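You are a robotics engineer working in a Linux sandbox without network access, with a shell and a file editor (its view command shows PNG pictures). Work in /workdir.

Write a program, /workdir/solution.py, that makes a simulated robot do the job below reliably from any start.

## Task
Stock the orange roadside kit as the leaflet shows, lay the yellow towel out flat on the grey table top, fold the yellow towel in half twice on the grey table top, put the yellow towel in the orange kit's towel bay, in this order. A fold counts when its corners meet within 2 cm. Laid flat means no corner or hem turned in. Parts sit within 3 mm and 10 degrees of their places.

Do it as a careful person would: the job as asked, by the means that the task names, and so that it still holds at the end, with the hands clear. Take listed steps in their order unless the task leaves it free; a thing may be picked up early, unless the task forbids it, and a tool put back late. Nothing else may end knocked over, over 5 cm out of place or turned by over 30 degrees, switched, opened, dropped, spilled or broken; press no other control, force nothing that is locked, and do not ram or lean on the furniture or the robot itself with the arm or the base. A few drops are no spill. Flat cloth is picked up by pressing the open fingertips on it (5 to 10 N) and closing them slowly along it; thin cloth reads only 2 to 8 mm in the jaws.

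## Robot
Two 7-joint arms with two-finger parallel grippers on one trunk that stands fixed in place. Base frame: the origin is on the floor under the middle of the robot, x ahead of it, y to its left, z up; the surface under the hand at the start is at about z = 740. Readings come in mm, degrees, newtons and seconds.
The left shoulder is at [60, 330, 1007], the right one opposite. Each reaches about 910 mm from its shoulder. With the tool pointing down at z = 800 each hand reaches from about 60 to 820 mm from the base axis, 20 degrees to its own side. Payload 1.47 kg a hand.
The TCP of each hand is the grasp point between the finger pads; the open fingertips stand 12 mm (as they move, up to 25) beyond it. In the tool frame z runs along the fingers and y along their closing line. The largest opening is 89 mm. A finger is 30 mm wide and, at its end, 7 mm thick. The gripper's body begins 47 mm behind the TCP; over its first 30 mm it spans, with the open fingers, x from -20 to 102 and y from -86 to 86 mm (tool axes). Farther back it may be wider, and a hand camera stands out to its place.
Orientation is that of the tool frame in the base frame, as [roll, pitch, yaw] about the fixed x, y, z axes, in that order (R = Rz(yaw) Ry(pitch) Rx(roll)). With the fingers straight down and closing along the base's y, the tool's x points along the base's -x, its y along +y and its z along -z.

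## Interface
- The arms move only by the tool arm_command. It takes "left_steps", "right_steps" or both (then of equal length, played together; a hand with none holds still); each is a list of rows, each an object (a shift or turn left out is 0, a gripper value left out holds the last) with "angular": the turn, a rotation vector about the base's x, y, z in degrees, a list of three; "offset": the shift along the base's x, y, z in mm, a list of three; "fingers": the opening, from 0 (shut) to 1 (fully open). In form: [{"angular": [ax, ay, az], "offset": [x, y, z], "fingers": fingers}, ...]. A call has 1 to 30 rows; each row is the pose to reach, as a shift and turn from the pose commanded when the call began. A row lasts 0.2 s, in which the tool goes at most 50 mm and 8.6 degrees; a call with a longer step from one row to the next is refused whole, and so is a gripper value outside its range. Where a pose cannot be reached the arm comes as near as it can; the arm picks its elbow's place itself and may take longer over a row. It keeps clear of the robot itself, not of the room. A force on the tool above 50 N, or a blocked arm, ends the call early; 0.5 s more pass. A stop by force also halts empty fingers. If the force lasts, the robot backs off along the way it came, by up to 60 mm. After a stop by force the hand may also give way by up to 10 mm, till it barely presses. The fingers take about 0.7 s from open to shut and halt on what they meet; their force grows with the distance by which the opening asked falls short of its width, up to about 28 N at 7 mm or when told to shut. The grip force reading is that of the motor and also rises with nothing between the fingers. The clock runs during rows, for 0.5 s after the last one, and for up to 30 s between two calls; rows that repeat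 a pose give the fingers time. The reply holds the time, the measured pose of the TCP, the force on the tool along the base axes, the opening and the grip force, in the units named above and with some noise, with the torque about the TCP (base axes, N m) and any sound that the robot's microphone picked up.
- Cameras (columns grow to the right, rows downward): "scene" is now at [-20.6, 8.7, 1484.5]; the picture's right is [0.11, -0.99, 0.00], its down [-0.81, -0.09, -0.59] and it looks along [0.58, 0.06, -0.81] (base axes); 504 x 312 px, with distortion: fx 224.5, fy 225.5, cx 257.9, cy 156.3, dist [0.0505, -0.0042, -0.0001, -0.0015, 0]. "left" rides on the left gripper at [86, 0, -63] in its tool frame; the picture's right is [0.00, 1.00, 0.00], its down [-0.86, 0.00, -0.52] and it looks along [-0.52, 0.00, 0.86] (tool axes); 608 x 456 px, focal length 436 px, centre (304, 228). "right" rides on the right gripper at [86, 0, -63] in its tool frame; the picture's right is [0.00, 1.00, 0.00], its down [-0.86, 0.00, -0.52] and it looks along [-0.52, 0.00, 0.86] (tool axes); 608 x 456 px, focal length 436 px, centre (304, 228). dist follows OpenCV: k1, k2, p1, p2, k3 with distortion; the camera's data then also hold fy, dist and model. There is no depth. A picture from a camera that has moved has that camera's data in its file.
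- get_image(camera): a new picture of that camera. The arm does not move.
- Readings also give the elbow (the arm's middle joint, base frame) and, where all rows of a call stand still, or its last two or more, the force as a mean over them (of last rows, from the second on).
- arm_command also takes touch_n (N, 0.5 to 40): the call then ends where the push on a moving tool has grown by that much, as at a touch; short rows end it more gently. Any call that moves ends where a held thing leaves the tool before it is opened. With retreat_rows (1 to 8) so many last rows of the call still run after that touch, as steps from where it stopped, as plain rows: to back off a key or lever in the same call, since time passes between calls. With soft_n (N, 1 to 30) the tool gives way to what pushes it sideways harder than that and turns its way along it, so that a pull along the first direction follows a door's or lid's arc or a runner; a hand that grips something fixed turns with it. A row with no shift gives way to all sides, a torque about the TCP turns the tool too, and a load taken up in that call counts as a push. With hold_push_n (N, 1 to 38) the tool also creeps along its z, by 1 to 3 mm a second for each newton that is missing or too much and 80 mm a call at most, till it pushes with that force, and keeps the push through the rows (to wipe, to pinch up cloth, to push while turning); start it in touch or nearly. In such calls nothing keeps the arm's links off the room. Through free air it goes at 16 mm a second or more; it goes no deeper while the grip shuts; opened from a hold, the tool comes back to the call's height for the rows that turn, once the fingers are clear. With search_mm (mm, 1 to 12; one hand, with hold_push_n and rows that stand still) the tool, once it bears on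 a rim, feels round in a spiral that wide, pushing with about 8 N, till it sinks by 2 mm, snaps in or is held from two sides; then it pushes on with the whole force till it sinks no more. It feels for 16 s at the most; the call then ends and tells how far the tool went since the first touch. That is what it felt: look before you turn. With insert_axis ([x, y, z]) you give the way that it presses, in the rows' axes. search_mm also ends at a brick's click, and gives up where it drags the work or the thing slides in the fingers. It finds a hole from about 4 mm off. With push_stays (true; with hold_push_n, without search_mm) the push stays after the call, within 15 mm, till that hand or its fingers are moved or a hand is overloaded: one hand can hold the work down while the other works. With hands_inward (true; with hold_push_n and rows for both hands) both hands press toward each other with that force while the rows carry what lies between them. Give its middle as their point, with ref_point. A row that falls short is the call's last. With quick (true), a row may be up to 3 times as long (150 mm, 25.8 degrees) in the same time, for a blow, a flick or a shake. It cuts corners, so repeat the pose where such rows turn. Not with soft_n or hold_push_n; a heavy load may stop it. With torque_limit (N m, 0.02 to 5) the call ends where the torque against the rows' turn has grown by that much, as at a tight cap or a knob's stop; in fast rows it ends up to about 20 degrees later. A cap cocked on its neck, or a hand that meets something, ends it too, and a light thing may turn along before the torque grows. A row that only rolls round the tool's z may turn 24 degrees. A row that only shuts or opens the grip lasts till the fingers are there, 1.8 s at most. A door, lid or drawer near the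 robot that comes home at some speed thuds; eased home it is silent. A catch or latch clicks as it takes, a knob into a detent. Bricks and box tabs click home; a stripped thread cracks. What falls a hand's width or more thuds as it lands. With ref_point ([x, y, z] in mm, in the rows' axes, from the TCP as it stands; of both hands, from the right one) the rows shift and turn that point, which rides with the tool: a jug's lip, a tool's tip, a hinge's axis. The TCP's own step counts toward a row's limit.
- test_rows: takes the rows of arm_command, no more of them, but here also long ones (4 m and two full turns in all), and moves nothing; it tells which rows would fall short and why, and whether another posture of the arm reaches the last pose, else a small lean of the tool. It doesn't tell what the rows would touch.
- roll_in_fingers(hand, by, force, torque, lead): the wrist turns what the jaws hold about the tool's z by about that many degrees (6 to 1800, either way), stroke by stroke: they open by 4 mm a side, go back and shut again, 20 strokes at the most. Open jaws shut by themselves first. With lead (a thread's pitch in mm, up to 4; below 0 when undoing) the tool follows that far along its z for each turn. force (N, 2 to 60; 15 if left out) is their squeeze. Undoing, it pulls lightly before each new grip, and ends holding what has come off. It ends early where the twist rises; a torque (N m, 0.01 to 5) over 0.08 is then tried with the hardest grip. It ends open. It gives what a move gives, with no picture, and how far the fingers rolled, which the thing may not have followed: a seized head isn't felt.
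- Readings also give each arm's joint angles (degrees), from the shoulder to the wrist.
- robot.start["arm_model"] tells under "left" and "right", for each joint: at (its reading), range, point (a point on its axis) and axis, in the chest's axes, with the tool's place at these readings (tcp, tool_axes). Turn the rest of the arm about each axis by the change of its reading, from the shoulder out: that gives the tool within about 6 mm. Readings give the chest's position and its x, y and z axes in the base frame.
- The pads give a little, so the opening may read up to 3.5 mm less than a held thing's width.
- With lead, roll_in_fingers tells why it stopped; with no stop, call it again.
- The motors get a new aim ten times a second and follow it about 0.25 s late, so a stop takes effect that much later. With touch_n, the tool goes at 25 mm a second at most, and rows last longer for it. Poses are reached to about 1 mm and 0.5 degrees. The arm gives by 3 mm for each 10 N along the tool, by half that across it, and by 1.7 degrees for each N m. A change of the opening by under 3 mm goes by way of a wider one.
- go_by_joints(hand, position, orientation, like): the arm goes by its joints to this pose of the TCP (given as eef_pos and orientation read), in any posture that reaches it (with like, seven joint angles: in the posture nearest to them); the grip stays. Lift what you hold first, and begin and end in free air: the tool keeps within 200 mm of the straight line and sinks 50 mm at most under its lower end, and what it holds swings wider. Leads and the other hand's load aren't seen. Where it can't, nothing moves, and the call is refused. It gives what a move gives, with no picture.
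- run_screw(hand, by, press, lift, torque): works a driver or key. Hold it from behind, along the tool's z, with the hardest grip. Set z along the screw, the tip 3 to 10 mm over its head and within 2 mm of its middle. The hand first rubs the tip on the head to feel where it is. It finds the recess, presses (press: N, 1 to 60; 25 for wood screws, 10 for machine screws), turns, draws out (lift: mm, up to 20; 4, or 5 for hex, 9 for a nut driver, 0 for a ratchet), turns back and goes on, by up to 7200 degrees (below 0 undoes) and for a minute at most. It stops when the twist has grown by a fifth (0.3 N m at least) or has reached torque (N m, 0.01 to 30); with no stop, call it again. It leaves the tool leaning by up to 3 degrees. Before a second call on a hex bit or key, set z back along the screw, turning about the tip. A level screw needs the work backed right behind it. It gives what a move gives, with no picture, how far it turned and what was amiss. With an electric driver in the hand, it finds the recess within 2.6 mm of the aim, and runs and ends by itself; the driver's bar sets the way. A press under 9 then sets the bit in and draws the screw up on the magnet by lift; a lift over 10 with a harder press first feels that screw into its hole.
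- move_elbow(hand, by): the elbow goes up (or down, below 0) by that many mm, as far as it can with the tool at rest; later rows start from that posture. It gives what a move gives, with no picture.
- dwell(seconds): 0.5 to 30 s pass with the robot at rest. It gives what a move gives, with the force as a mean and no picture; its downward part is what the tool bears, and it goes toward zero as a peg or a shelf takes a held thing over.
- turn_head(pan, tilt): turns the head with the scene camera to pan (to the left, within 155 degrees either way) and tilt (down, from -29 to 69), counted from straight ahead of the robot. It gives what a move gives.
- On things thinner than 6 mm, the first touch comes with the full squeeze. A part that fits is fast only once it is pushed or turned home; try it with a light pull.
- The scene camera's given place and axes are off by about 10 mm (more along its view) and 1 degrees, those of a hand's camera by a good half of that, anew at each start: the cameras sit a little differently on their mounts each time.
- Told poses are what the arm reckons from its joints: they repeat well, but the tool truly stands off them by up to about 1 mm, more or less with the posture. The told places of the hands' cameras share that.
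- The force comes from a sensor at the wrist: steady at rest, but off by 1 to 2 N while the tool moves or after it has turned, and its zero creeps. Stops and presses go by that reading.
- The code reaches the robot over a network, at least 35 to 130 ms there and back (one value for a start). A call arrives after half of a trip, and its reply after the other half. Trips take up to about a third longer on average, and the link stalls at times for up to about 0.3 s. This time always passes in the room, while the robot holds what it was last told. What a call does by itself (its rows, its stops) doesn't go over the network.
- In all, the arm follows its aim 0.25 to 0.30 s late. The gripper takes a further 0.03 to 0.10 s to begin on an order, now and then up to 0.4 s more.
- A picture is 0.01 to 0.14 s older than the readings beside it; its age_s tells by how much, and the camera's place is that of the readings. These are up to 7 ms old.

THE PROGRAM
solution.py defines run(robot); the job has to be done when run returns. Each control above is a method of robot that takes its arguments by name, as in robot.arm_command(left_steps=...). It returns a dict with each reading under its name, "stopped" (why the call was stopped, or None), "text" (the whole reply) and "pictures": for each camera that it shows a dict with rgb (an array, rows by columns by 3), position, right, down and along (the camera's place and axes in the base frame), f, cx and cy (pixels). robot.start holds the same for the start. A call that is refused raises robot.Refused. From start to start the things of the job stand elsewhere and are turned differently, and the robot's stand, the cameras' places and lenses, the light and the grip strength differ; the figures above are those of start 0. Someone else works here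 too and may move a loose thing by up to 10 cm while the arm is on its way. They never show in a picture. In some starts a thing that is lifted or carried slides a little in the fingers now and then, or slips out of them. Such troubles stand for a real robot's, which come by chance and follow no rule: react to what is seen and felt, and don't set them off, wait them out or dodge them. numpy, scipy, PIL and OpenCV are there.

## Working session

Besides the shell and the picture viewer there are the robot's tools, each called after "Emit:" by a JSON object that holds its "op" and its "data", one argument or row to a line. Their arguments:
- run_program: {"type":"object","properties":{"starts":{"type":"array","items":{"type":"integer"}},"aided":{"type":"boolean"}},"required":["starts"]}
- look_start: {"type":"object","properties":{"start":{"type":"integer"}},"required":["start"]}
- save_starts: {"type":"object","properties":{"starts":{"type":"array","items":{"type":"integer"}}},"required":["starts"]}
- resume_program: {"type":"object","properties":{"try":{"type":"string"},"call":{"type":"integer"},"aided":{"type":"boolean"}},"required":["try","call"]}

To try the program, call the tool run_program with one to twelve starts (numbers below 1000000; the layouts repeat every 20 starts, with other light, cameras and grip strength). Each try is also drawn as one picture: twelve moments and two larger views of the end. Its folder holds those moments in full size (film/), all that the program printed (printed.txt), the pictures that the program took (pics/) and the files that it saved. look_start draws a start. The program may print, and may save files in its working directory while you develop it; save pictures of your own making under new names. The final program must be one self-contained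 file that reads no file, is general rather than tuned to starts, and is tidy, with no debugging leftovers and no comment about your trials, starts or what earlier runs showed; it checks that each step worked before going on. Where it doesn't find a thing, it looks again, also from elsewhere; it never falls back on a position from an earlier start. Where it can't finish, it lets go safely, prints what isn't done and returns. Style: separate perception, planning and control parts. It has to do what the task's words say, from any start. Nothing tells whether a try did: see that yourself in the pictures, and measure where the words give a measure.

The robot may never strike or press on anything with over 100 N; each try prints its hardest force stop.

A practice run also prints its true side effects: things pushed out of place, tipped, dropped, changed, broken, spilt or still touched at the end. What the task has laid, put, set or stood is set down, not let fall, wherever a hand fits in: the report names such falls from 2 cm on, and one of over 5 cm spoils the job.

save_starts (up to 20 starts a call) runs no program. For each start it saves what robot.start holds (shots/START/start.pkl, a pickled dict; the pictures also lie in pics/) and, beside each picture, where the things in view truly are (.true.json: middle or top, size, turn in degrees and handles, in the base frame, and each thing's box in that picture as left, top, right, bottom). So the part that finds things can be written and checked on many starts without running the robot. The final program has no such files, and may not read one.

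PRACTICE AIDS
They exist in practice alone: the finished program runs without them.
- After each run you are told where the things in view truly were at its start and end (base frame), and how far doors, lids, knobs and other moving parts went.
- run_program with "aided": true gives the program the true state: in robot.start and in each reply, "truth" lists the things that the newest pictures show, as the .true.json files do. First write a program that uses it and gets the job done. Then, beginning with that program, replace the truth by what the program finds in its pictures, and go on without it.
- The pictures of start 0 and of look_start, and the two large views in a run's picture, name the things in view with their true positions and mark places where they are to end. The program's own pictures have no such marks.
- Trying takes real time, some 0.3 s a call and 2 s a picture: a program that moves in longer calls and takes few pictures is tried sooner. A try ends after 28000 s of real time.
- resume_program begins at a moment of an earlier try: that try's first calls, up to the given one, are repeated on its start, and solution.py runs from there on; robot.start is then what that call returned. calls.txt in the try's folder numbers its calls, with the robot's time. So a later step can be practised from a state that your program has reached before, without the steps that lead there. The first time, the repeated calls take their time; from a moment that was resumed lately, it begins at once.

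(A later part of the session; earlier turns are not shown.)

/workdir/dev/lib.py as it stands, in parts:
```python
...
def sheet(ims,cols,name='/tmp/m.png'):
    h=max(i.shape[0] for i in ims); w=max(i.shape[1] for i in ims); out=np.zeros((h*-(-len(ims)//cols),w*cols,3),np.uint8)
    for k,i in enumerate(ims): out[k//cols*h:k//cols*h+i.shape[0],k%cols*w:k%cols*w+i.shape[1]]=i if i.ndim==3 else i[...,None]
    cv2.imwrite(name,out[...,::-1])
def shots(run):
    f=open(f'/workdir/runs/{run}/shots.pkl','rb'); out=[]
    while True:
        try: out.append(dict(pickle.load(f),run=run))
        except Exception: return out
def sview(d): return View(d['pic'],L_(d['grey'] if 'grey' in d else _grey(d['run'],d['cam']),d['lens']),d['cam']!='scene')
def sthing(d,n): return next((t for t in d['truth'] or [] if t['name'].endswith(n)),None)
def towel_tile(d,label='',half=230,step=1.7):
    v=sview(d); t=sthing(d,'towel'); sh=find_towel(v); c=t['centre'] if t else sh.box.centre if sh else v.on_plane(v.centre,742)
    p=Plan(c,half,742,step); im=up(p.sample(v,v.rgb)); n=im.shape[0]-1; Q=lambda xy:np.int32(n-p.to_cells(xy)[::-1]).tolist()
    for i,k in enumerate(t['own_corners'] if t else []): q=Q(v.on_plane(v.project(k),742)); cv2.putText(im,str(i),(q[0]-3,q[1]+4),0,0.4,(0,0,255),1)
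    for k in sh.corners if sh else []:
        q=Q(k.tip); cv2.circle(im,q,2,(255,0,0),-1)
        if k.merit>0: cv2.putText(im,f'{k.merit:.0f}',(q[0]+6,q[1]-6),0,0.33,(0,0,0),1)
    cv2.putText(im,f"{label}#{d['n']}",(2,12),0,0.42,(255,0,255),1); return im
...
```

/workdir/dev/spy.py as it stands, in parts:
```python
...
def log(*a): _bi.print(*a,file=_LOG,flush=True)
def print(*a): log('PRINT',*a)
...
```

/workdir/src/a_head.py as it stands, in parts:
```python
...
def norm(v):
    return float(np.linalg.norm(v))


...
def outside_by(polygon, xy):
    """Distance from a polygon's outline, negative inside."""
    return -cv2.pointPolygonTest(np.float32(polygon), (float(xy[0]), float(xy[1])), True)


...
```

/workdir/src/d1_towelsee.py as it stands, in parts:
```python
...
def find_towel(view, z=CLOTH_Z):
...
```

View /tmp/m.png

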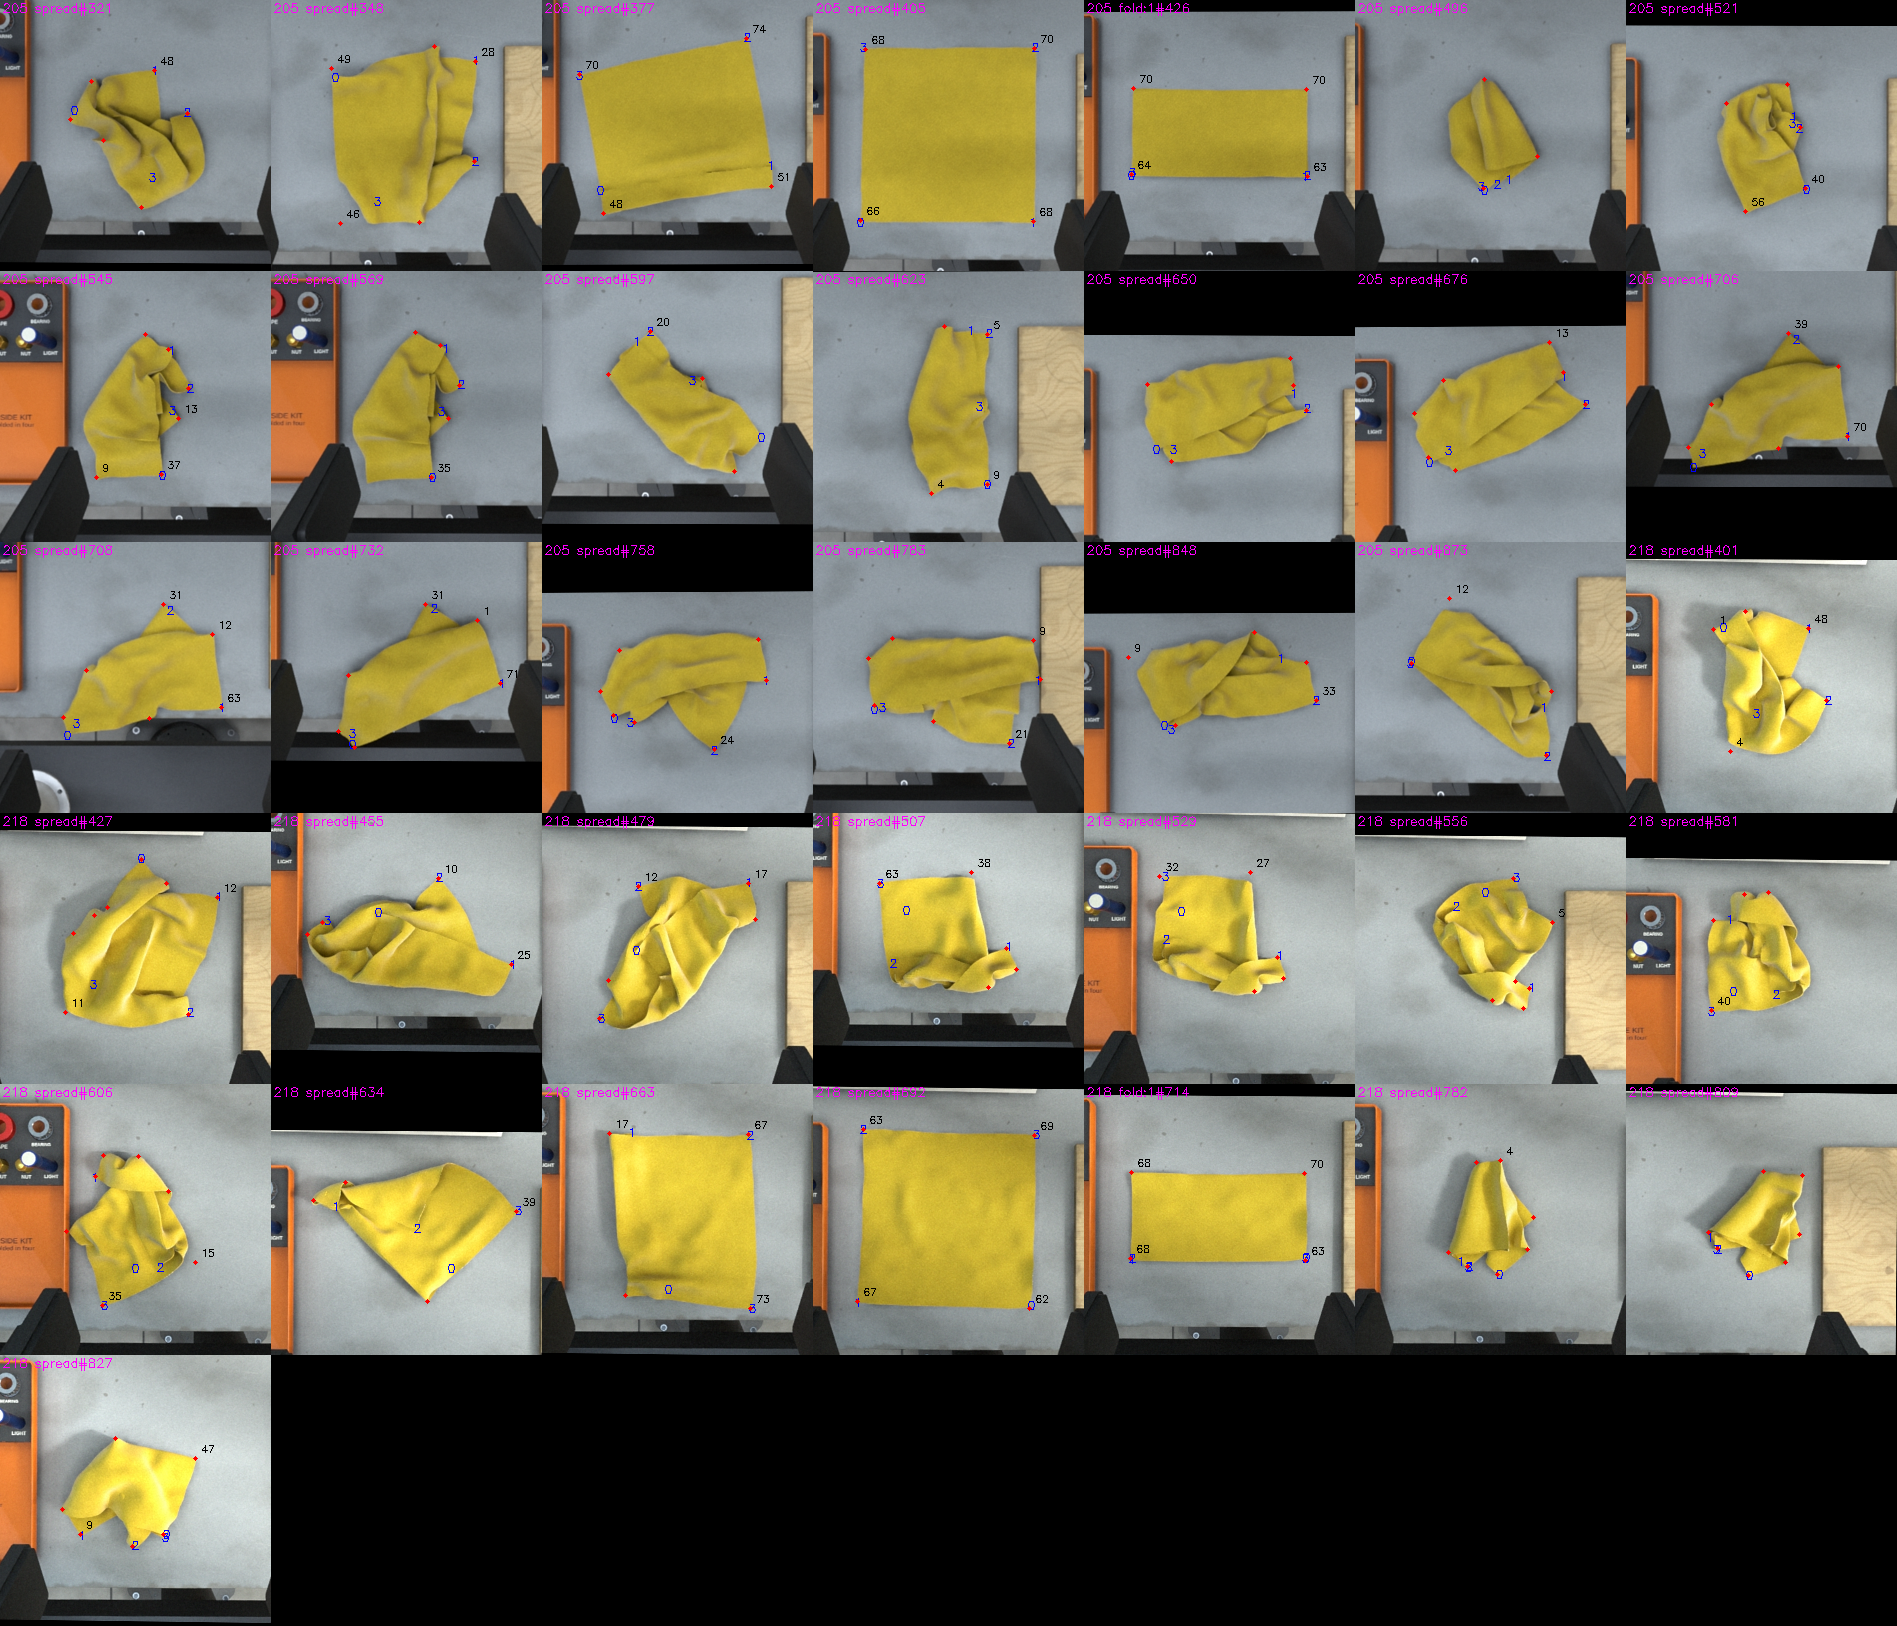

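```bash
cd /workdir; ls runs | cut -c1-3 | uniq -c | tail -22 | tr '\n' ' '
```

```text
      4 038       8 039       1 040       1 041       1 042       1 043       1 044      12 045       1 046       1 047       1 048      12 049       1 050       1 051       1 052       1 053      12 054      12 055      12 056      12 057      12 058      12 059 
```

```bash
cd /workdir && cat dev/spy.py dev/ct.py dev/pt.py
```

```text
import time as _time, pickle as _pickle, builtins as _bi, traceback as _tb
np.set_printoptions(precision=1,suppress=True,linewidth=200)
_LOG=open('log.txt','w')
def log(*a): _bi.print(*a,file=_LOG,flush=True)
def print(*a): log('PRINT',*a)
class TimeUp(BaseException): pass
def limited(seconds):
    def deco(f):
        def g(robot):
            Spy.limit=seconds
            try: f(robot)
            except TimeUp: log('PRINT TIMEUP')
        return g
    return deco
class Spy:
    "logs every robot call to log.txt; keeps pictures with truth in shots.pkl"
    me=None; limit=1e9
    def __init__(s,robot):
        Spy.me=s; s.r=robot; s.start=dict(robot.start); s.Refused=robot.Refused; s.n=0; s.t0=_time.time(); s.truth=robot.start.get('truth'); s.last=s.start; s.shots=open('shots.pkl','wb'); s.stack=[]; s.rig=None
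        if 'left_eef_pos' not in s.start: s.start=dict(s.dwell(seconds=0.5))
        if 'arm_model' not in s.start or len(s.start.get('pictures',()))<3:
            s.start['pictures']={c:{'rgb':np.full((9,9,3),128)} for c in('left','right','scene')}
            s.start['arm_model']={h:{'axis':[(Rotation.from_euler('xyz',s.start[h+'_orientation'],degrees=True).as_matrix()[:,2]*g).tolist()]*7} for h,g in(('left',-1),('right',1))}
    def thing(s,name): return next((t for t in s.truth or [] if t['name'].endswith(name)),None)
    def __getattr__(s,name):
        def call(**k):
            s.n+=1
            if s.last.get('time_s',0)>s.limit: raise TimeUp()
            try: r=getattr(s.r,name)(**k)
            except s.Refused as e: log('  #',s.n,name,'REFUSED',e); raise
            s.truth=r.get('truth',s.truth)
            hs=[h for h in HANDS if h+'_steps' in k or k.get('hand')==h or name=='dwell']
            if 'time_s' in r:
                s.last=r
                ex={a:v for a,v in r.items() if not a.startswith(('left_','right_','left j','right j','chest','head','truth','pict','text','time','stopped'))}
                log('  #',s.n,name[:3],r['time_s'],int(_time.time()-s.t0),*[f"{h[0]} p{r[h+'_eef_pos']} F{r[h+'_contact_force']} w{r[h+'_width']} M{r[h+'_moment']} o{r[h+'_orientation']} j{[int(x) for x in r[h+'_joint angles']]}".replace(', ',',') for h in hs],*[f'{a[:5]}={v:.1f}' for a,v in k.items() if a in('touch_n','hold_push_n','search_mm','soft_n')],('STOP '+r['stopped'][:130]) if r['stopped'] else '',ex or '')
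            else:
                t=s.thing('towel') if name=='get_image' else None
                log('  #',s.n,name,k.get('camera',r['text'][:150]),*(('TOWEL',np.int32(t['own_corners']).tolist(),t['lies_open'],t['top_z']) if t else ()))
                if name=='get_image':
                    c=k['camera']; _pickle.dump(dict(n=s.n,cam=c,pic=r['pictures'][c],truth=r.get('truth'),stack=list(s.stack),lens=s.rig.lens[c].error,grey=s.rig.lens[c].grey,read={a:v for a,v in s.last.items() if a.startswith(('left','right','time'))}),s.shots); s.shots.flush()
            return r
        return call
def trace(cls,names,show=lambda r:''):
    def wrap_(name):
        f=getattr(cls,name)
        def g(self,*a,**k):
            S=Spy.me; tag=name+''.join(f':{x}' for x in a if isinstance(x,(int,str))); S.stack.append(tag); log('>'*len(S.stack),tag)
            try: r=f(self,*a,**k)
            except Trouble as e: log('<'*len(S.stack),tag,'TROUBLE',e); raise
            finally: S.stack.pop()
            log('<'*(len(S.stack)+1),tag,'@',S.n,show(r)); return r
        setattr(cls,name,g)
    for n in names.split(): wrap_(n)
def sheet_text(s): return 'NONE' if not s else f'SHEET c{s.box.centre} yaw {s.box.yaw:.1f} size{s.box.size} share {s.share:.3f} over {s.overhang:.1f} gaps{s.gaps} whole {s.whole}'
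_init=Rig.__init__
def _rig_init(self,robot): _init(self,robot); Spy.me.rig=self
Rig.__init__=_rig_init
def save(name,img): cv2.imwrite(name+'.png',np.ascontiguousarray(img[...,::-1]))
trace(Folder,'spread trail draw_out smooth wipe fold stow unpinch put_down relay')
trace(Folder,'look',sheet_text)
_pinch=Folder.pinch
def _p(self,grips,how):
    ok=_pinch(self,grips,how); log('PINCH',how.openings,{h:(g.spot.round(1).tolist(),round(g.yaw),self.rig.width(h)) for h,g in grips.items()},'' if ok else 'BAD')
    return ok
Folder.pinch=_p
_abreast=abreast
def abreast(g,span):
    log('ABREAST',round(span)); return _abreast(g,span)
_ps=Folder.pinch_strip
def _p2(self,grips):
    ok=_ps(self,grips); self.rig.picture('right'); log('PINCH',ARCH_PINCH.openings,{h:(g.spot.round(1).tolist(),round(g.yaw),self.rig.width(h)) for h,g in grips.items()},'' if ok else 'BAD')
    return ok
Folder.pinch_strip=_p2
_ad=arch_depth
def arch_depth(*a):
    r=_ad(*a); log('ARCH',r); return r
def ptext(p): return 'NONE' if not p else f"{p.name} {p.centre} t{p.tilt:.0f} h{heading(p.axis):.0f} s{p.score:.2f} spin{p.spin}"
def tpart(p):
    T=[t for t in Spy.me.truth or [] if p.name.split()[-1] in t['name']]
    t=min(T,key=lambda t:norm(p.centre-t['centre']),default=None)
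    return '' if not t else f" TRUE e{p.centre-t['centre']} t{t['tilt']} y{t['yaw']}"
trace(Surveyor,'survey',lambda r:f"tray {r[0].tray.centre} {r[0].tray.yaw:.1f} board {r[0].board.centre} {r[0].board.yaw:.1f} leaf {r[0].leaflet.centre} {r[0].leaflet.yaw:.1f} {sheet_text(r[0].towel)} EMPTY {len(r[1])}\n"+'\n'.join('   S '+ptext(p) for p in r[0].parts if not p.sunk))
trace(Stocker,'inspect',lambda p:ptext(p)+tpart(p))
trace(Stocker,'pick insert set_down')
trace(Stocker,'feel_down',lambda h:f'{h:.1f}')
_make=Stocker.make
def _m(self,m):
    ln=lambda q:f"{q.p} y{tool_yaw(q.R):.0f} l{angle_between(q.R[:,2],-UP):.0f} r{posture(m.hand,q).roll:.0f}"
    log('MOVE',m.hand,m.part.name,ln(m.pick),'->',ln(m.place),'FINAL'*m.final); return _make(self,m)
Stocker.make=_m
_is_there=is_there
def is_there(p,vs,within=3.0):
    f=refine(p,vs,tilt=p.tilt); r=_is_there(p,vs,within); log('THERE',r,p.name,len(vs),p.sunk,f'{f.score:.2f}',f.centre-p.centre,tpart(p) if len(vs)==1 else ''); return r
_fp=find_pattern
def find_pattern(pat,vs,g,*a):
    r=_fp(pat,vs,g,*a); log('PATTERN',pat.shade,len(vs),a,'NONE' if not r else f'{r.centre} d{r.centre-g.centre} {r.yaw:.1f} s{pattern_support(pat,vs,r.centre,r.yaw,1.0):.2f} s0{pattern_support(pat,vs,g.centre,g.yaw,2.0):.2f}'); return r
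```

```bash
cd /workdir && cat > dev/ss.py <<'E'
"ss.py GLOB.. : spread sequences"
import sys,re,glob
for pat in sys.argv[1:]:
  for f in sorted(glob.glob(f'/workdir/runs/{pat}_start*/log.txt')):
    on=False;o=[]
    for l in open(f):
        if l.startswith('> spread'): on=True;o.append('\n  ')
        elif re.match(r'<+ spread',l): on=False;o.append('FAIL' if 'TROUBLE' in l else 'OK')
        elif on:
            if m:=re.match(r'<+ look\S* @ \d+ SHEET.*share ([\d.]+)',l): o.append(m[1][2:4] if m[1][0]=='0' else '100')
            elif m:=re.match(r'>+ (relay|draw_out|trail|wipe)',l): o.append(m[1][0].upper())
            elif l.startswith('PINCH'): o[-1]+='('+','.join(str(round(float(x))) for x in re.findall(r', (-?[\d.]+)\)',l.split('{')[1]))+')'
    print(f.split('/')[-2],*o)
E
python3 dev/ss.py 049 054 055 056 057 058 059 | tr '\n' ' ' | sed 's/0[45][0-9]_start/\n&/g; s/    / | /g'
```

```text
049_start10 |  36 D(3) 47 R(2,4) 59 R(3,21) 59 R(3,21) 61 R(4,3) 94 R(2,3) 99 W 
049_start15 |  34 D(3) 45 R(3,3) 74 R(3,3) 98 OK |  27 D(5) 
049_start26 |  35 D(3) 54 R(3,2) 75 R(3,3) 99 OK |  25 D(7) 
049_start30 |  36 D(3) 49 R(3,2) 85 R(2,3) 96 W 96 OK |  50 R(2,7) 48 R 
049_start35 |  34 D(3) 44 R(3,3) 86 R(3,3) 99 OK |  27 D 
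049_start46 |  35 D(3) 54 R(3,3) 82 R(3,3) 99 OK |  25 D 
049_start50 |  36 D(3) 48 R(3,3) 85 R(2,3) 99 OK |  29 D(2) 
049_start55 |  35 D(3) 45 R(3,2) 86 R(3,3) 93 R(3,3) 99 OK 
049_start6 |  34 D(2) 54 R(2,2) 80 R(2,2) 98 OK 
049_start66 |  35 D(2) 54 R(3,2) 81 R(3,2) 100 OK 
049_start70 |  35 D(3) 50 R(3,3) 85 R(3,3) 99 OK |  26 D(4) 
049_start75 |  34 D(3) 43 R(3,3) 75 R(3,17) 76 R(3,2) 99 OK 
054_start10 |  36 D(3) 50 R(3,2) 81 R(3,3) 100 W 100 OK |  27 D(6) 
054_start15 |  34 D(3) 44 R(3,3) 85 R(3,3) 97 R(2,3) 99 OK 
054_start26 |  34 D(3) 53 R(3,3) 85 R(2,3) 97 OK |  15 
054_start30 |  35 D(3) 45 R(3,6) 56 R(2,2) 96 R(2,3) 84 R(2,2) 98 W 100 OK 
054_start35 |  34 D(3) 43 R(10,3) 38 38 D(3) 40 R(2,10) 68 R(3,3) 97 OK 
054_start46 |  35 D(3) 49 R(6,3) 49 R(3,3) 56 R(3,3) 94 W 97 OK 
054_start50 |  36 D(3) 48 R(3,2) 85 R(3,3) 99 OK 
054_start55 |  34 D(2) 46 R(3,3) 85 R(3,3) 97 R(2,3) 97 W 99 OK 
054_start6 |  34 D(2) 53 R(3,2) 82 R(2,2) 98 W 98 OK 
054_start66 |  35 D(3) 53 R(3,3) 82 R(2,3) 99 OK |  26 D(3) 25 D 
054_start70 |  35 D(3) 48 R(3,3) 83 R(2,3) 98 OK 
054_start75 |  34 D(3) 44 R(3,3) 77 R(3,2) 97 OK 
055_start10 |  36 D(3) 50 R(3,3) 85 R(3,2) 99 OK |  27 R(5,5) 17 D(4) 
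055_start15 |  34 D(3) 44 R(3,3) 63 R(3,3) 95 W 95 W 96 R(3,3) 87 R(3,3) 
055_start26 |  34 D(3) 53 R(3,3) 86 R(2,3) 99 OK |  25 D(7) 25 D(3) 25 D 
055_start30 |  36 D(3) 49 R(2,2) 72 R(3,3) 98 W 98 W 97 R(3,3) 77 R(3,2) 98 OK 
055_start35 |  34 D(3) 43 R(3,3) 60 R(3,4) 76 R(3,3) 99 OK |  25 D 
055_start46 |  35 D(3) 54 R(3,3) 84 R(3,3) 100 OK 
055_start50 |  35 D(3) 48 R(2,3) 78 R(3,3) 99 OK 
055_start55 |  34 D(3) 45 R(3,4) 62 R(3,3) 83 R(2,3) 85 R(3,3) 98 R(2,3) 74 R(3,2) 
055_start6 |  35 D(2) 53 R(3,3) 83 R(2,4) 96 W 94 W 94 R(2,3) 85 R(2,3) 98 OK 
055_start66 |  35 D(3) 54 R(3,3) 83 R(2,2) 100 OK 
055_start70 |  36 D(2) 48 R(3,3) 85 R(3,3) 100 OK |  25 D(9) 29 D(6) 
055_start75 |  34 D(3) 43 R(3,12) 70 R(9,3) 87 R(3,2) 99 OK |  25 D(8) 
056_start10 |  36 D(3) 50 R(3,2) 86 R(3,3) 97 R(2,3) 94 W 97 OK 
056_start106 |  34 D(3) 53 R(4,3) 55 R(3,13) 86 R(3,3) 99 OK 
056_start126 |  35 D(3) 53 R(2,2) 84 R(3,2) 100 OK 
056_start146 |  35 D(3) 51 R(3,3) 85 R(3,3) 99 OK 
056_start26 |  35 D(3) 54 R(3,3) 84 R(3,3) 99 OK 
056_start46 |  35 D(3) 55 R(3,3) 85 R(3,3) 100 OK 
056_start50 |  36 D(3) 46 R(3,13) 57 R(2,21) 59 R(6,3) 97 W 97 W 97 R(3,3) 86 R(3,2) 
056_start6 |  34 D(3) 53 R(3,3) 84 R(2,3) 98 OK 
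056_start66 |  35 D(3) 54 R(3,3) 82 R(2,2) 99 OK 
056_start70 |  36 D(3) 51 R(2,2) 70 R(3,3) 98 W 98 W 98 R(3,3) 87 R(2,3) 
056_start86 |  35 D(3) 54 R(2,3) 36 D(2) 36 R(4,2) 60 R(2,2) 97 W 97 OK 
056_start90 |  36 D(3) 50 R(3,2) 85 R(3,3) 98 OK 
057_start10 |  36 D(3) 50 R(2,2) 85 R(3,2) 99 OK 
057_start110 |  36 D(3) 49 R(3,3) 85 R(3,2) 96 R(3,3) 93 W 97 OK 
057_start126 |  35 D(3) 54 R(3,4) 83 R(3,2) 99 OK 
057_start146 |  35 D(3) 50 R(4,2) 47 R(4,3) 45 R(5,3) 47 R(2,2) 47 47 R(2,4) 94 W 
057_start166 |  35 D(3) 54 R(4,2) 56 R(8,3) 83 R(2,2) 99 OK 
057_start186 |  35 D(3) 54 R(3,3) 83 R(3,3) 99 W 100 OK 
057_start46 |  35 D(3) 54 R(3,3) 86 R(2,3) 99 W 100 OK 
057_start50 |  36 D(3) 48 R(3,2) 80 R(3,3) 97 R(2,3) 97 R(3,3) 97 R(3,3) 92 R(3,3) 
057_start6 |  34 D(3) 53 R(3,3) 80 R(2,3) 98 OK 
057_start66 |  35 D(3) 54 R(3,3) 81 R(2,2) 99 OK 
057_start86 |  35 D(3) 53 R(3,3) 82 R(3,3) 100 OK 
057_start90 |  36 D(3) 47 R(2,3) 58 R(2,21) 59 R(2,3) 48 R(3,3) 79 R(2,2) 99 OK 
058_start10 |  36 D(3) 49 R(3,3) 85 R(2,2) 100 OK 
058_start106 |  35 D(3) 49 R(5,3) 47 R(2,2) 51 R(4,2) 89 R(3,3) 99 OK 
058_start110 |  36 D(3) 49 R(3,3) 85 R(3,2) 99 OK 
058_start126 |  35 D(3) 54 R(3,3) 85 R(3,2) 99 OK 
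058_start186 |  35 D(3) 54 R(3,3) 81 R(3,3) 99 OK 
058_start26 |  34 D(3) 53 R(3,3) 82 R(2,3) 98 OK 
058_start30 |  36 D(3) 50 R(3,2) 85 R(3,3) 99 OK 
058_start46 |  35 D(3) 54 R(3,3) 83 R(3,3) 100 R(3,2) 74 R(3,3) 88 R(2,3) 99 OK 
058_start50 |  35 D(2) 48 R(3,3) 84 R(2,3) 97 R(2,3) 85 R(3,2) 94 W 97 OK 
058_start6 |  34 D(3) 54 R(2,2) 85 R(2,2) 98 OK 
058_start66 |  35 D(3) 54 R(2,2) 80 R(2,2) 99 OK 
058_start86 |  35 D(3) 52 R(2,2) 83 R(3,3) 99 OK 
059_start200 |  32 D(3) 59 R(2,3) 79 R(3,3) 99 OK 
059_start201 
059_start203 |  36 D(3) 50 R(3,4) 73 R(2,3) 98 OK 
059_start205 |  34 D(3) 64 R(2,3) 82 R(2,3) 99 OK |  20 T(6) 26 D(3) 30 R(2,0) 32 D(3) 33 D(4) 35 R(4,4) 39 D(5) 42 R(5,3) 38 38 D(3) 41 R(4,3) 40 D(2) 43 R(7,13) FAIL |  37 D(3) 36 R 
059_start207 |  33 D(2) 53 R(3,3) 83 R(2,3) 99 OK |  25 T(2) 21 T(2) 25 D(5) 29 R(7,4) 46 47 D(2) 67 68 R(2,2) 81 R(2,2) 99 OK 
059_start208 |  33 D(3) 40 D(3) 34 D(3) 57 R(4,3) 70 R(3,2) 100 OK 
059_start211 
059_start212 |  32 D(3) 59 R(2,3) 38 D(3) 37 R(3,3) 52 R(3,12) 78 R(3,3) 99 OK 
059_start213 |  36 D(3) 51 R(2,2) 59 R(3,3) 97 W 98 W 98 R(3,2) 87 R(3,2) 99 W 99 OK 
059_start215 |  38 39 D(3) 29 T(5) 28 R(3,3) 43 42 D(3) 36 D(3) 41 R(3,3) 37 D(3) 47 R(4,3) 80 R(3,3) 79 R(3,3) 98 OK 
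059_start217 
059_start218 |  35 D(3) 56 R(2,3) 44 D(3) 43 R(4,3) 37 D(2) 36 D(4) 31 D(4) 30 D(2) 35 R(11,2) 47 R(6,2) 74 R(3,3) 98 OK |  19 D(12) 18 D(1) 28 T(4) 
```

```bash
cd /workdir && grep -h -E '^>+ ' runs/045_start10/log.txt | sort | uniq -c | tr '\n' ' '; cat > /tmp/a.py <<'E'
exec(open('/workdir/dev/lib.py').read())
ims=[]
for r in sorted(glob.glob('/workdir/runs/045_start*'))+['059_start207']:
    r=r.split('/')[-1]; seen=False; row=[]
    for d in shots(r):
        if any(x.startswith('fold:2') for x in d['stack']): seen=True
        if seen and d['stack'] and d['stack'][-1].startswith('look') and d['stack'][0].startswith('spread'): row.append(towel_tile(d,r[9:],step=2.2))
    if len(row)>3: ims+=(row+[row[0]*0]*8)[:8]
sheet(ims,8)
E
python3 /tmp/a.py
```

```text
      1 > fold:1       1 > fold:2       1 > put_down       2 > spread       1 >> draw_out:left:True       1 >> draw_out:right:False       2 >> draw_out:right:True      14 >> look:left:0:31       2 >> look:left:0:31:430       1 >> relay       3 >> relay:False       3 >> relay:True      12 >> smooth      11 >>> unpinch 
```

View /tmp/m.png

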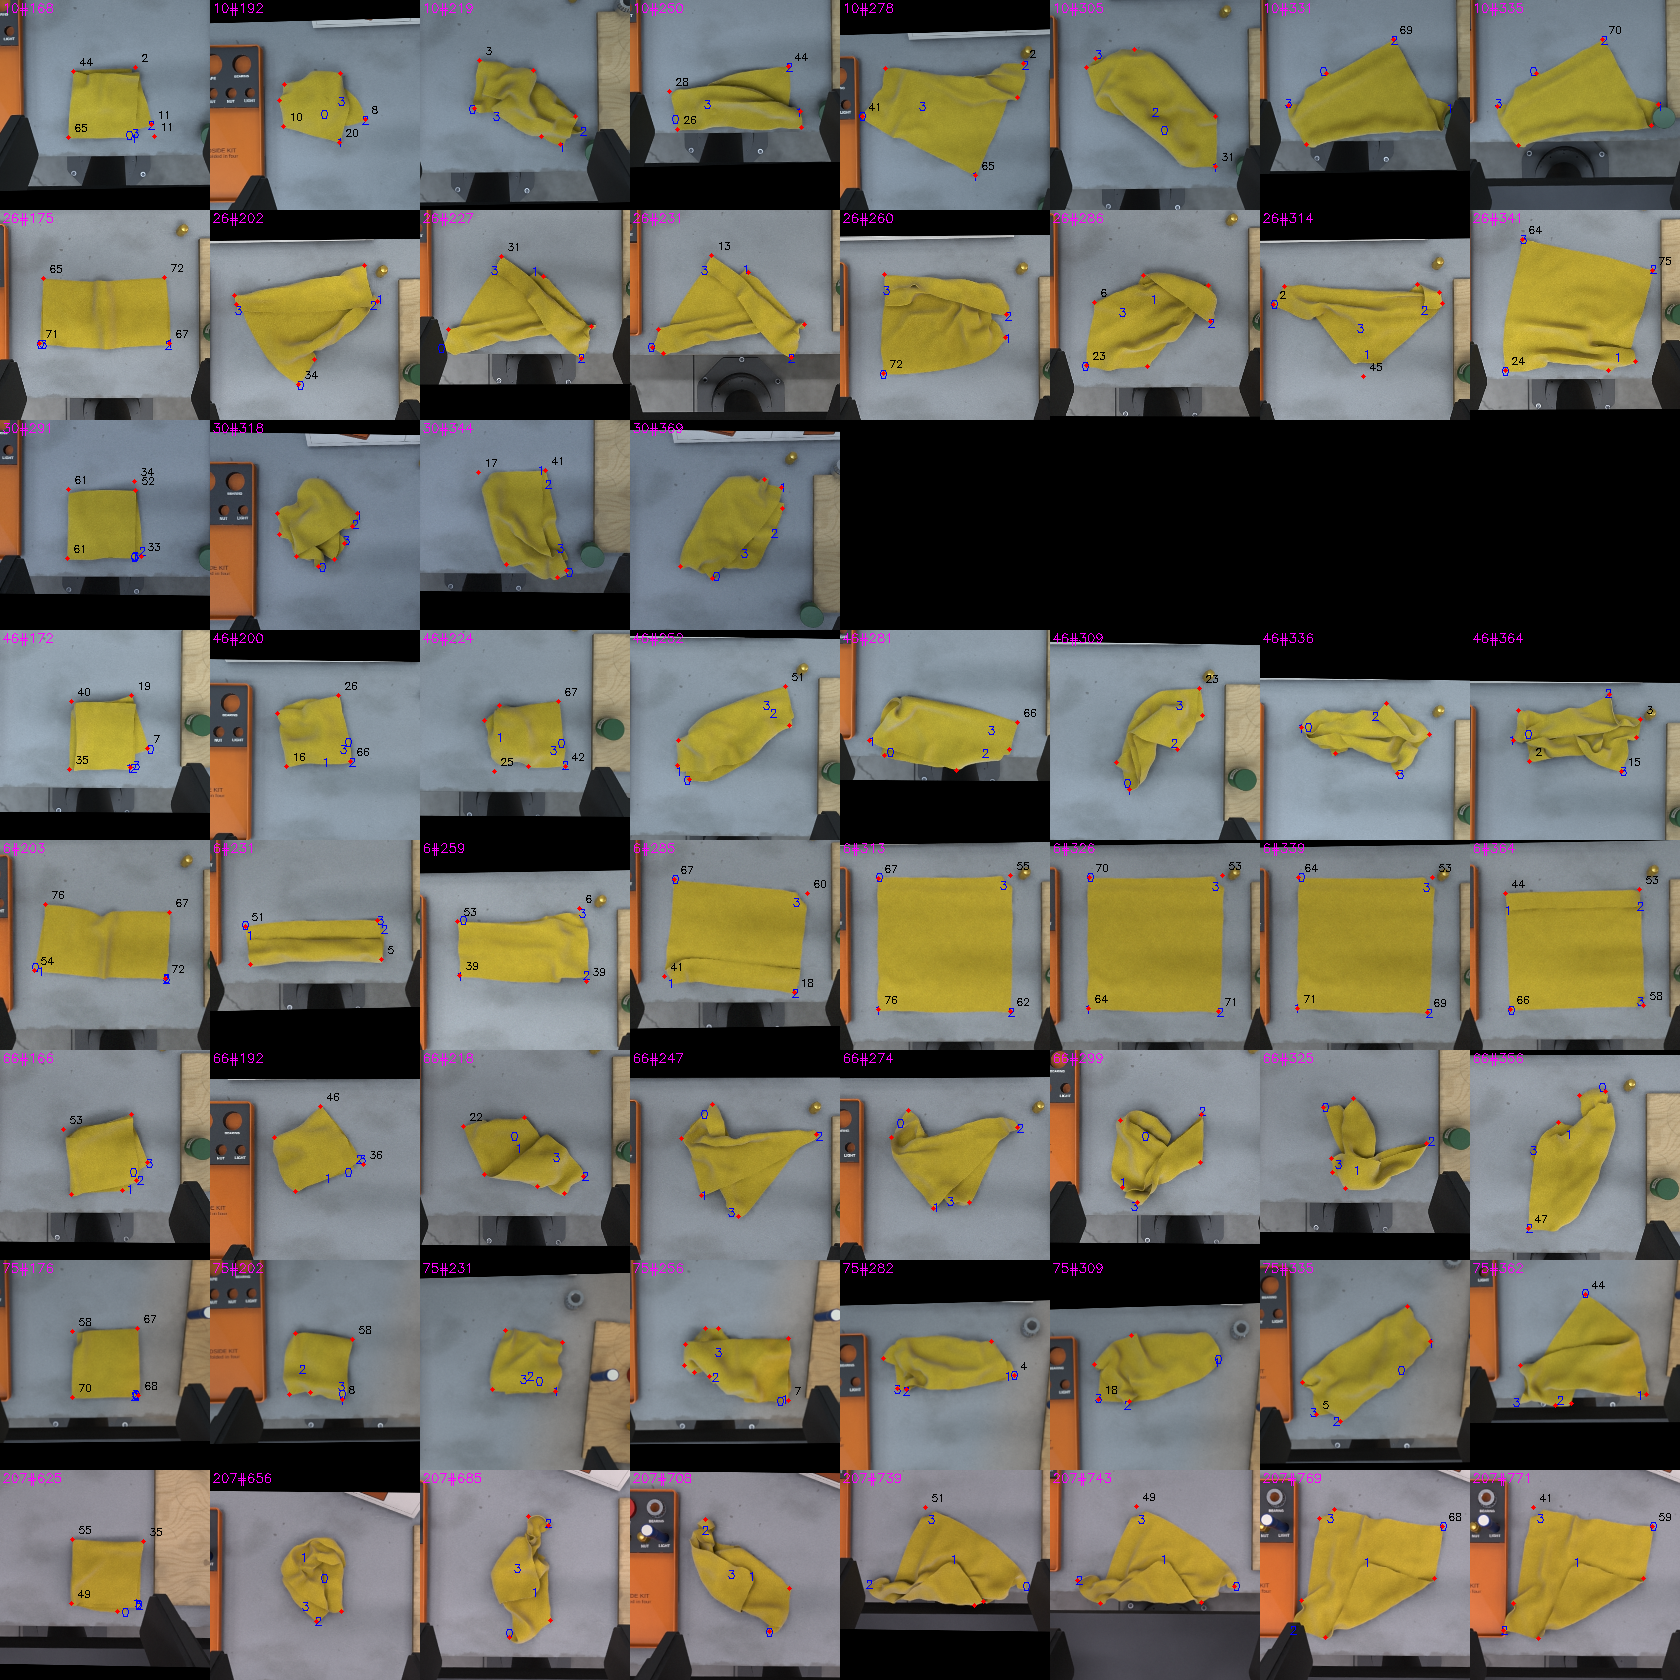

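```bash
cd /workdir && cat > /tmp/a.py <<'E'
exec(open('/workdir/dev/lib.py').read())
# last look of spread before a fold: per-corner true deviation from ideal square vs seen
for r in sorted(sum([glob.glob(f'/workdir/runs/{k}_start*') for k in('054','055','056','057','058','059')],[])):
    r=r.split('/')[-1]; D=[d for d in shots(r) if d['stack'] and d['stack'][-1].startswith('look') and d['stack'][0].startswith(('spread','fold','stow'))]
    for i,(d,e) in enumerate(zip(D,D[1:])):
        if d['stack'][0]=='spread' and e['stack'][0]=='fold:1':
            sh=find_towel(sview(d)); K=np.array(sthing(d,'towel')['own_corners']); T=sh.tips
            K=K[[np.linalg.norm(K[:,:2]-t,axis=1).argmin() for t in T]]
            K1=np.array(sthing(e,'towel')['own_corners']); dd=np.linalg.norm(K1[:,None]-K1,axis=2); p1=dd[dd<100].max()
            bl=np.array([outside_by(sh.outline,t) for t in T])
            if bl.max()>3.2 or K[:,2].max()>745 or p1>9: print(r,'W' if 'smooth' in d['stack'] else '-','blunt',bl,'z',K[:,2]-740,'fold1 pair',round(p1),'z',round(K1[:,2].max()-740))
E
python3 /tmp/a.py; python3 dev/pl.py 059_start205 450 453; grep -E '^  # 45[12] ' runs/059_start205/log.txt | grep -o 'j\[[^]]*\]'; grep -E '^  # 73[78] ' runs/059_start218/log.txt | grep -oE '(p|j|o)\[[^]]*\]'| tr '\n' ' '; python3 -c "
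import pickle;s=pickle.load(open('shots/0/start.pkl','rb'));print(s['arm_model']['left']['range'],s['arm_model']['right']['range'])"
```

```text
054_start10 W blunt [3.6 3.1 2.  2. ] z [10.  1.  1.  1.] fold1 pair 12 z 12
054_start15 - blunt [1.9 3.2 2.2 2.8] z [1. 1. 1. 1.] fold1 pair 5 z 3
054_start26 - blunt [0.5 1.3 3.6 1.8] z [10.  6.  1.  1.] fold1 pair 10 z 10
054_start50 - blunt [0.1 3.8 0.8 4.4] z [1. 1. 1. 1.] fold1 pair 5 z 2
054_start55 W blunt [2.9 1.9 2.9 6.5] z [10.  2.  1.  1.] fold1 pair 13 z 13
054_start6 W blunt [0.7 5.5 2.4 2. ] z [ 1. 11.  1.  1.] fold1 pair 3 z 3
054_start66 - blunt [4.9 2.1 2.1 0.1] z [1. 7. 1. 1.] fold1 pair 4 z 3
054_start70 - blunt [-0.4  3.1  1.9 -0.2] z [1. 1. 1. 1.] fold1 pair 9 z 3
054_start75 - blunt [ 0.2 -1.1  2.6  2.8] z [1. 1. 1. 1.] fold1 pair 13 z 3
055_start10 - blunt [-0.5  2.3  1.6  3.2] z [1. 1. 1. 1.] fold1 pair 5 z 2
055_start26 - blunt [1.6 1.8 3.  1. ] z [1. 7. 1. 1.] fold1 pair 3 z 3
055_start35 - blunt [2.9 4.5 2.5 2.8] z [1. 1. 1. 1.] fold1 pair 6 z 3
055_start50 - blunt [1.  3.9 1.1 2.8] z [1. 1. 1. 1.] fold1 pair 5 z 2
055_start66 - blunt [1.6 1.7 2.6 3.1] z [1. 6. 1. 1.] fold1 pair 4 z 2
055_start75 - blunt [3.3 4.6 0.6 3.6] z [1. 4. 1. 1.] fold1 pair 8 z 3
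056_start10 W blunt [3.3 1.8 3.4 2.9] z [1. 1. 1. 1.] fold1 pair 8 z 3
056_start126 - blunt [0.8 2.  2.6 1.5] z [1. 8. 1. 1.] fold1 pair 5 z 2
056_start146 - blunt [-1.5  3.6  3.4  1.9] z [8. 9. 1. 1.] fold1 pair 9 z 9
056_start26 - blunt [-0.4  1.   2.5  1.3] z [1. 6. 1. 1.] fold1 pair 3 z 2
056_start46 - blunt [0.8 1.7 2.5 1.7] z [1. 6. 1. 1.] fold1 pair 4 z 2
056_start6 - blunt [ 0.8  3.6 -1.3  2.9] z [1. 3. 1. 1.] fold1 pair 3 z 3
056_start66 - blunt [3.9 1.6 2.5 0.8] z [1. 5. 1. 1.] fold1 pair 5 z 3
056_start90 - blunt [-0.6 -2.6  2.7  3.9] z [1. 1. 1. 1.] fold1 pair 8 z 3
057_start110 W blunt [ 1.7  4.3 -1.2  4.6] z [1. 1. 1. 1.] fold1 pair 5 z 3
057_start126 - blunt [1.1 2.5 3.  1. ] z [5. 6. 1. 1.] fold1 pair 7 z 6
057_start166 - blunt [ 1.8  2.6 -0.9 -2.1] z [1. 1. 1. 6.] fold1 pair 5 z 5
057_start186 W blunt [1.  4.5 3.6 2.7] z [ 1. 11.  1.  1.] fold1 pair 3 z 3
057_start46 W blunt [-0.4  5.5  2.1  1.4] z [ 1. 12.  1.  1.] fold1 pair 3 z 3
057_start6 - blunt [0.9 1.5 0.1 1.1] z [1. 6. 1. 1.] fold1 pair 5 z 2
057_start66 - blunt [1.3 1.9 3.2 0.6] z [1. 8. 1. 1.] fold1 pair 3 z 3
057_start86 - blunt [1.1 2.4 3.5 0.5] z [1. 6. 1. 1.] fold1 pair 4 z 2
058_start110 - blunt [-0.6  3.3  2.8  3.1] z [1. 1. 1. 1.] fold1 pair 5 z 2
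058_start126 - blunt [ 3.  -0.4  3.5  1.8] z [1. 6. 1. 1.] fold1 pair 3 z 3
058_start186 - blunt [0.8 2.4 3.2 1.6] z [1. 6. 1. 1.] fold1 pair 3 z 3
058_start26 - blunt [ 1.3  1.1 -1.   2.9] z [ 1. 10.  1.  1.] fold1 pair 3 z 3
058_start30 - blunt [-0.5 -1.2  2.   3.8] z [1. 1. 1. 1.] fold1 pair 8 z 2
058_start6 - blunt [ 0.3  1.7  2.8 -0.5] z [1. 6. 1. 1.] fold1 pair 2 z 2
058_start66 - blunt [0.3 2.6 3.3 1.8] z [1. 9. 1. 1.] fold1 pair 3 z 3
058_start86 - blunt [2.3 1.3 2.2 1.5] z [5. 6. 1. 1.] fold1 pair 6 z 5
059_start200 - blunt [-0.3 -0.3  5.5 -1.6] z [ 1.  1. 17.  1.] fold1 pair 32 z 2
059_start203 - blunt [3.8 2.7 2.1 0.9] z [2. 1. 1. 6.] fold1 pair 10 z 8
059_start205 - blunt [1.7 3.4 2.7 1.4] z [1. 1. 1. 1.] fold1 pair 5 z 2
059_start207 - blunt [-1.   2.3  2.2  4. ] z [1. 1. 1. 1.] fold1 pair 11 z 3
059_start207 - blunt [-0.   3.   2.7  8.3] z [ 1.  1.  3. 16.] fold1 pair 23 z 19
059_start208 - blunt [3.1 3.6 2.8 0.9] z [1. 2. 1. 1.] fold1 pair 5 z 3
059_start212 - blunt [ 1.4  2.4  2.  -1.2] z [9. 2. 1. 1.] fold1 pair 5 z 6
059_start213 W blunt [2.1 2.8 1.9 2.2] z [ 1. 12.  3.  2.] fold1 pair 28 z 4
059_start215 - blunt [2.7 2.3 5.  4.9] z [1. 1. 1. 1.] fold1 pair 9 z 6
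059_start218 - blunt [ 5.1  1.4 -1.2  3.9] z [1. 1. 3. 1.] fold1 pair 2 z 2
  # 450 arm 800.7 1669 r p[355.9,140.1,778.1] F[0.3,-1.4,0.6] w7.6  
  # 451 get_image right 
PINCH (33, 23, 13) {'left': ([467.7, 139.6], 0, 3.6), 'right': ([342.7, 140.0], 180, 7.6)} 
  # 452 arm 805.4 1700 l p[423.5,-116.3,919.7] F[-6.8,-1.4,-0.1] w3.6 r p[297.2,-138.4,921.6] F[7.5,0.2,0.1] w7.6  {'left hand out of reach, approached as far as the arm can': 'row 18 (row 18: joint 1 at its end (1 is at the shoul
< fold:2 TROUBLE a move ended early: left hand out of reach, approached as far as the arm can
PRINT Setback: a move ended early: left hand out of reach, approached as far as the arm can.
> put_down
  # 453 arm 809.6 1730 l p[496.4,149.6,785.0] F[-5.6,-2.2,0.1] w3.6 r p[370.4,127.1,786.8] F[5.7,-0.1,0.8] w7.6  
j[175,-61,-92,91,-61,86,85]
j[28,-31,10,153,5,57,-145]
p[438.2,-111.2,920.6] o[179.8,0.0,-0.3] j[175,-63,-91,89,-63,88,83] p[312.5,-120.1,920.0] o[179.9,-0.1,179.8] j[29,-25,9,148,5,55,-144] [[-175.0, 175.0], [-116.0, 118.0], [-175.0, 175.0], [-3.0, 181.0], [-175.0, 175.0], [-95.0, 178.0], [-175.0, 175.0]] [[-175.0, 175.0], [-116.0, 118.0], [-175.0, 175.0], [-3.0, 181.0], [-175.0, 175.0], [-95.0, 178.0], [-175.0, 175.0]]
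```

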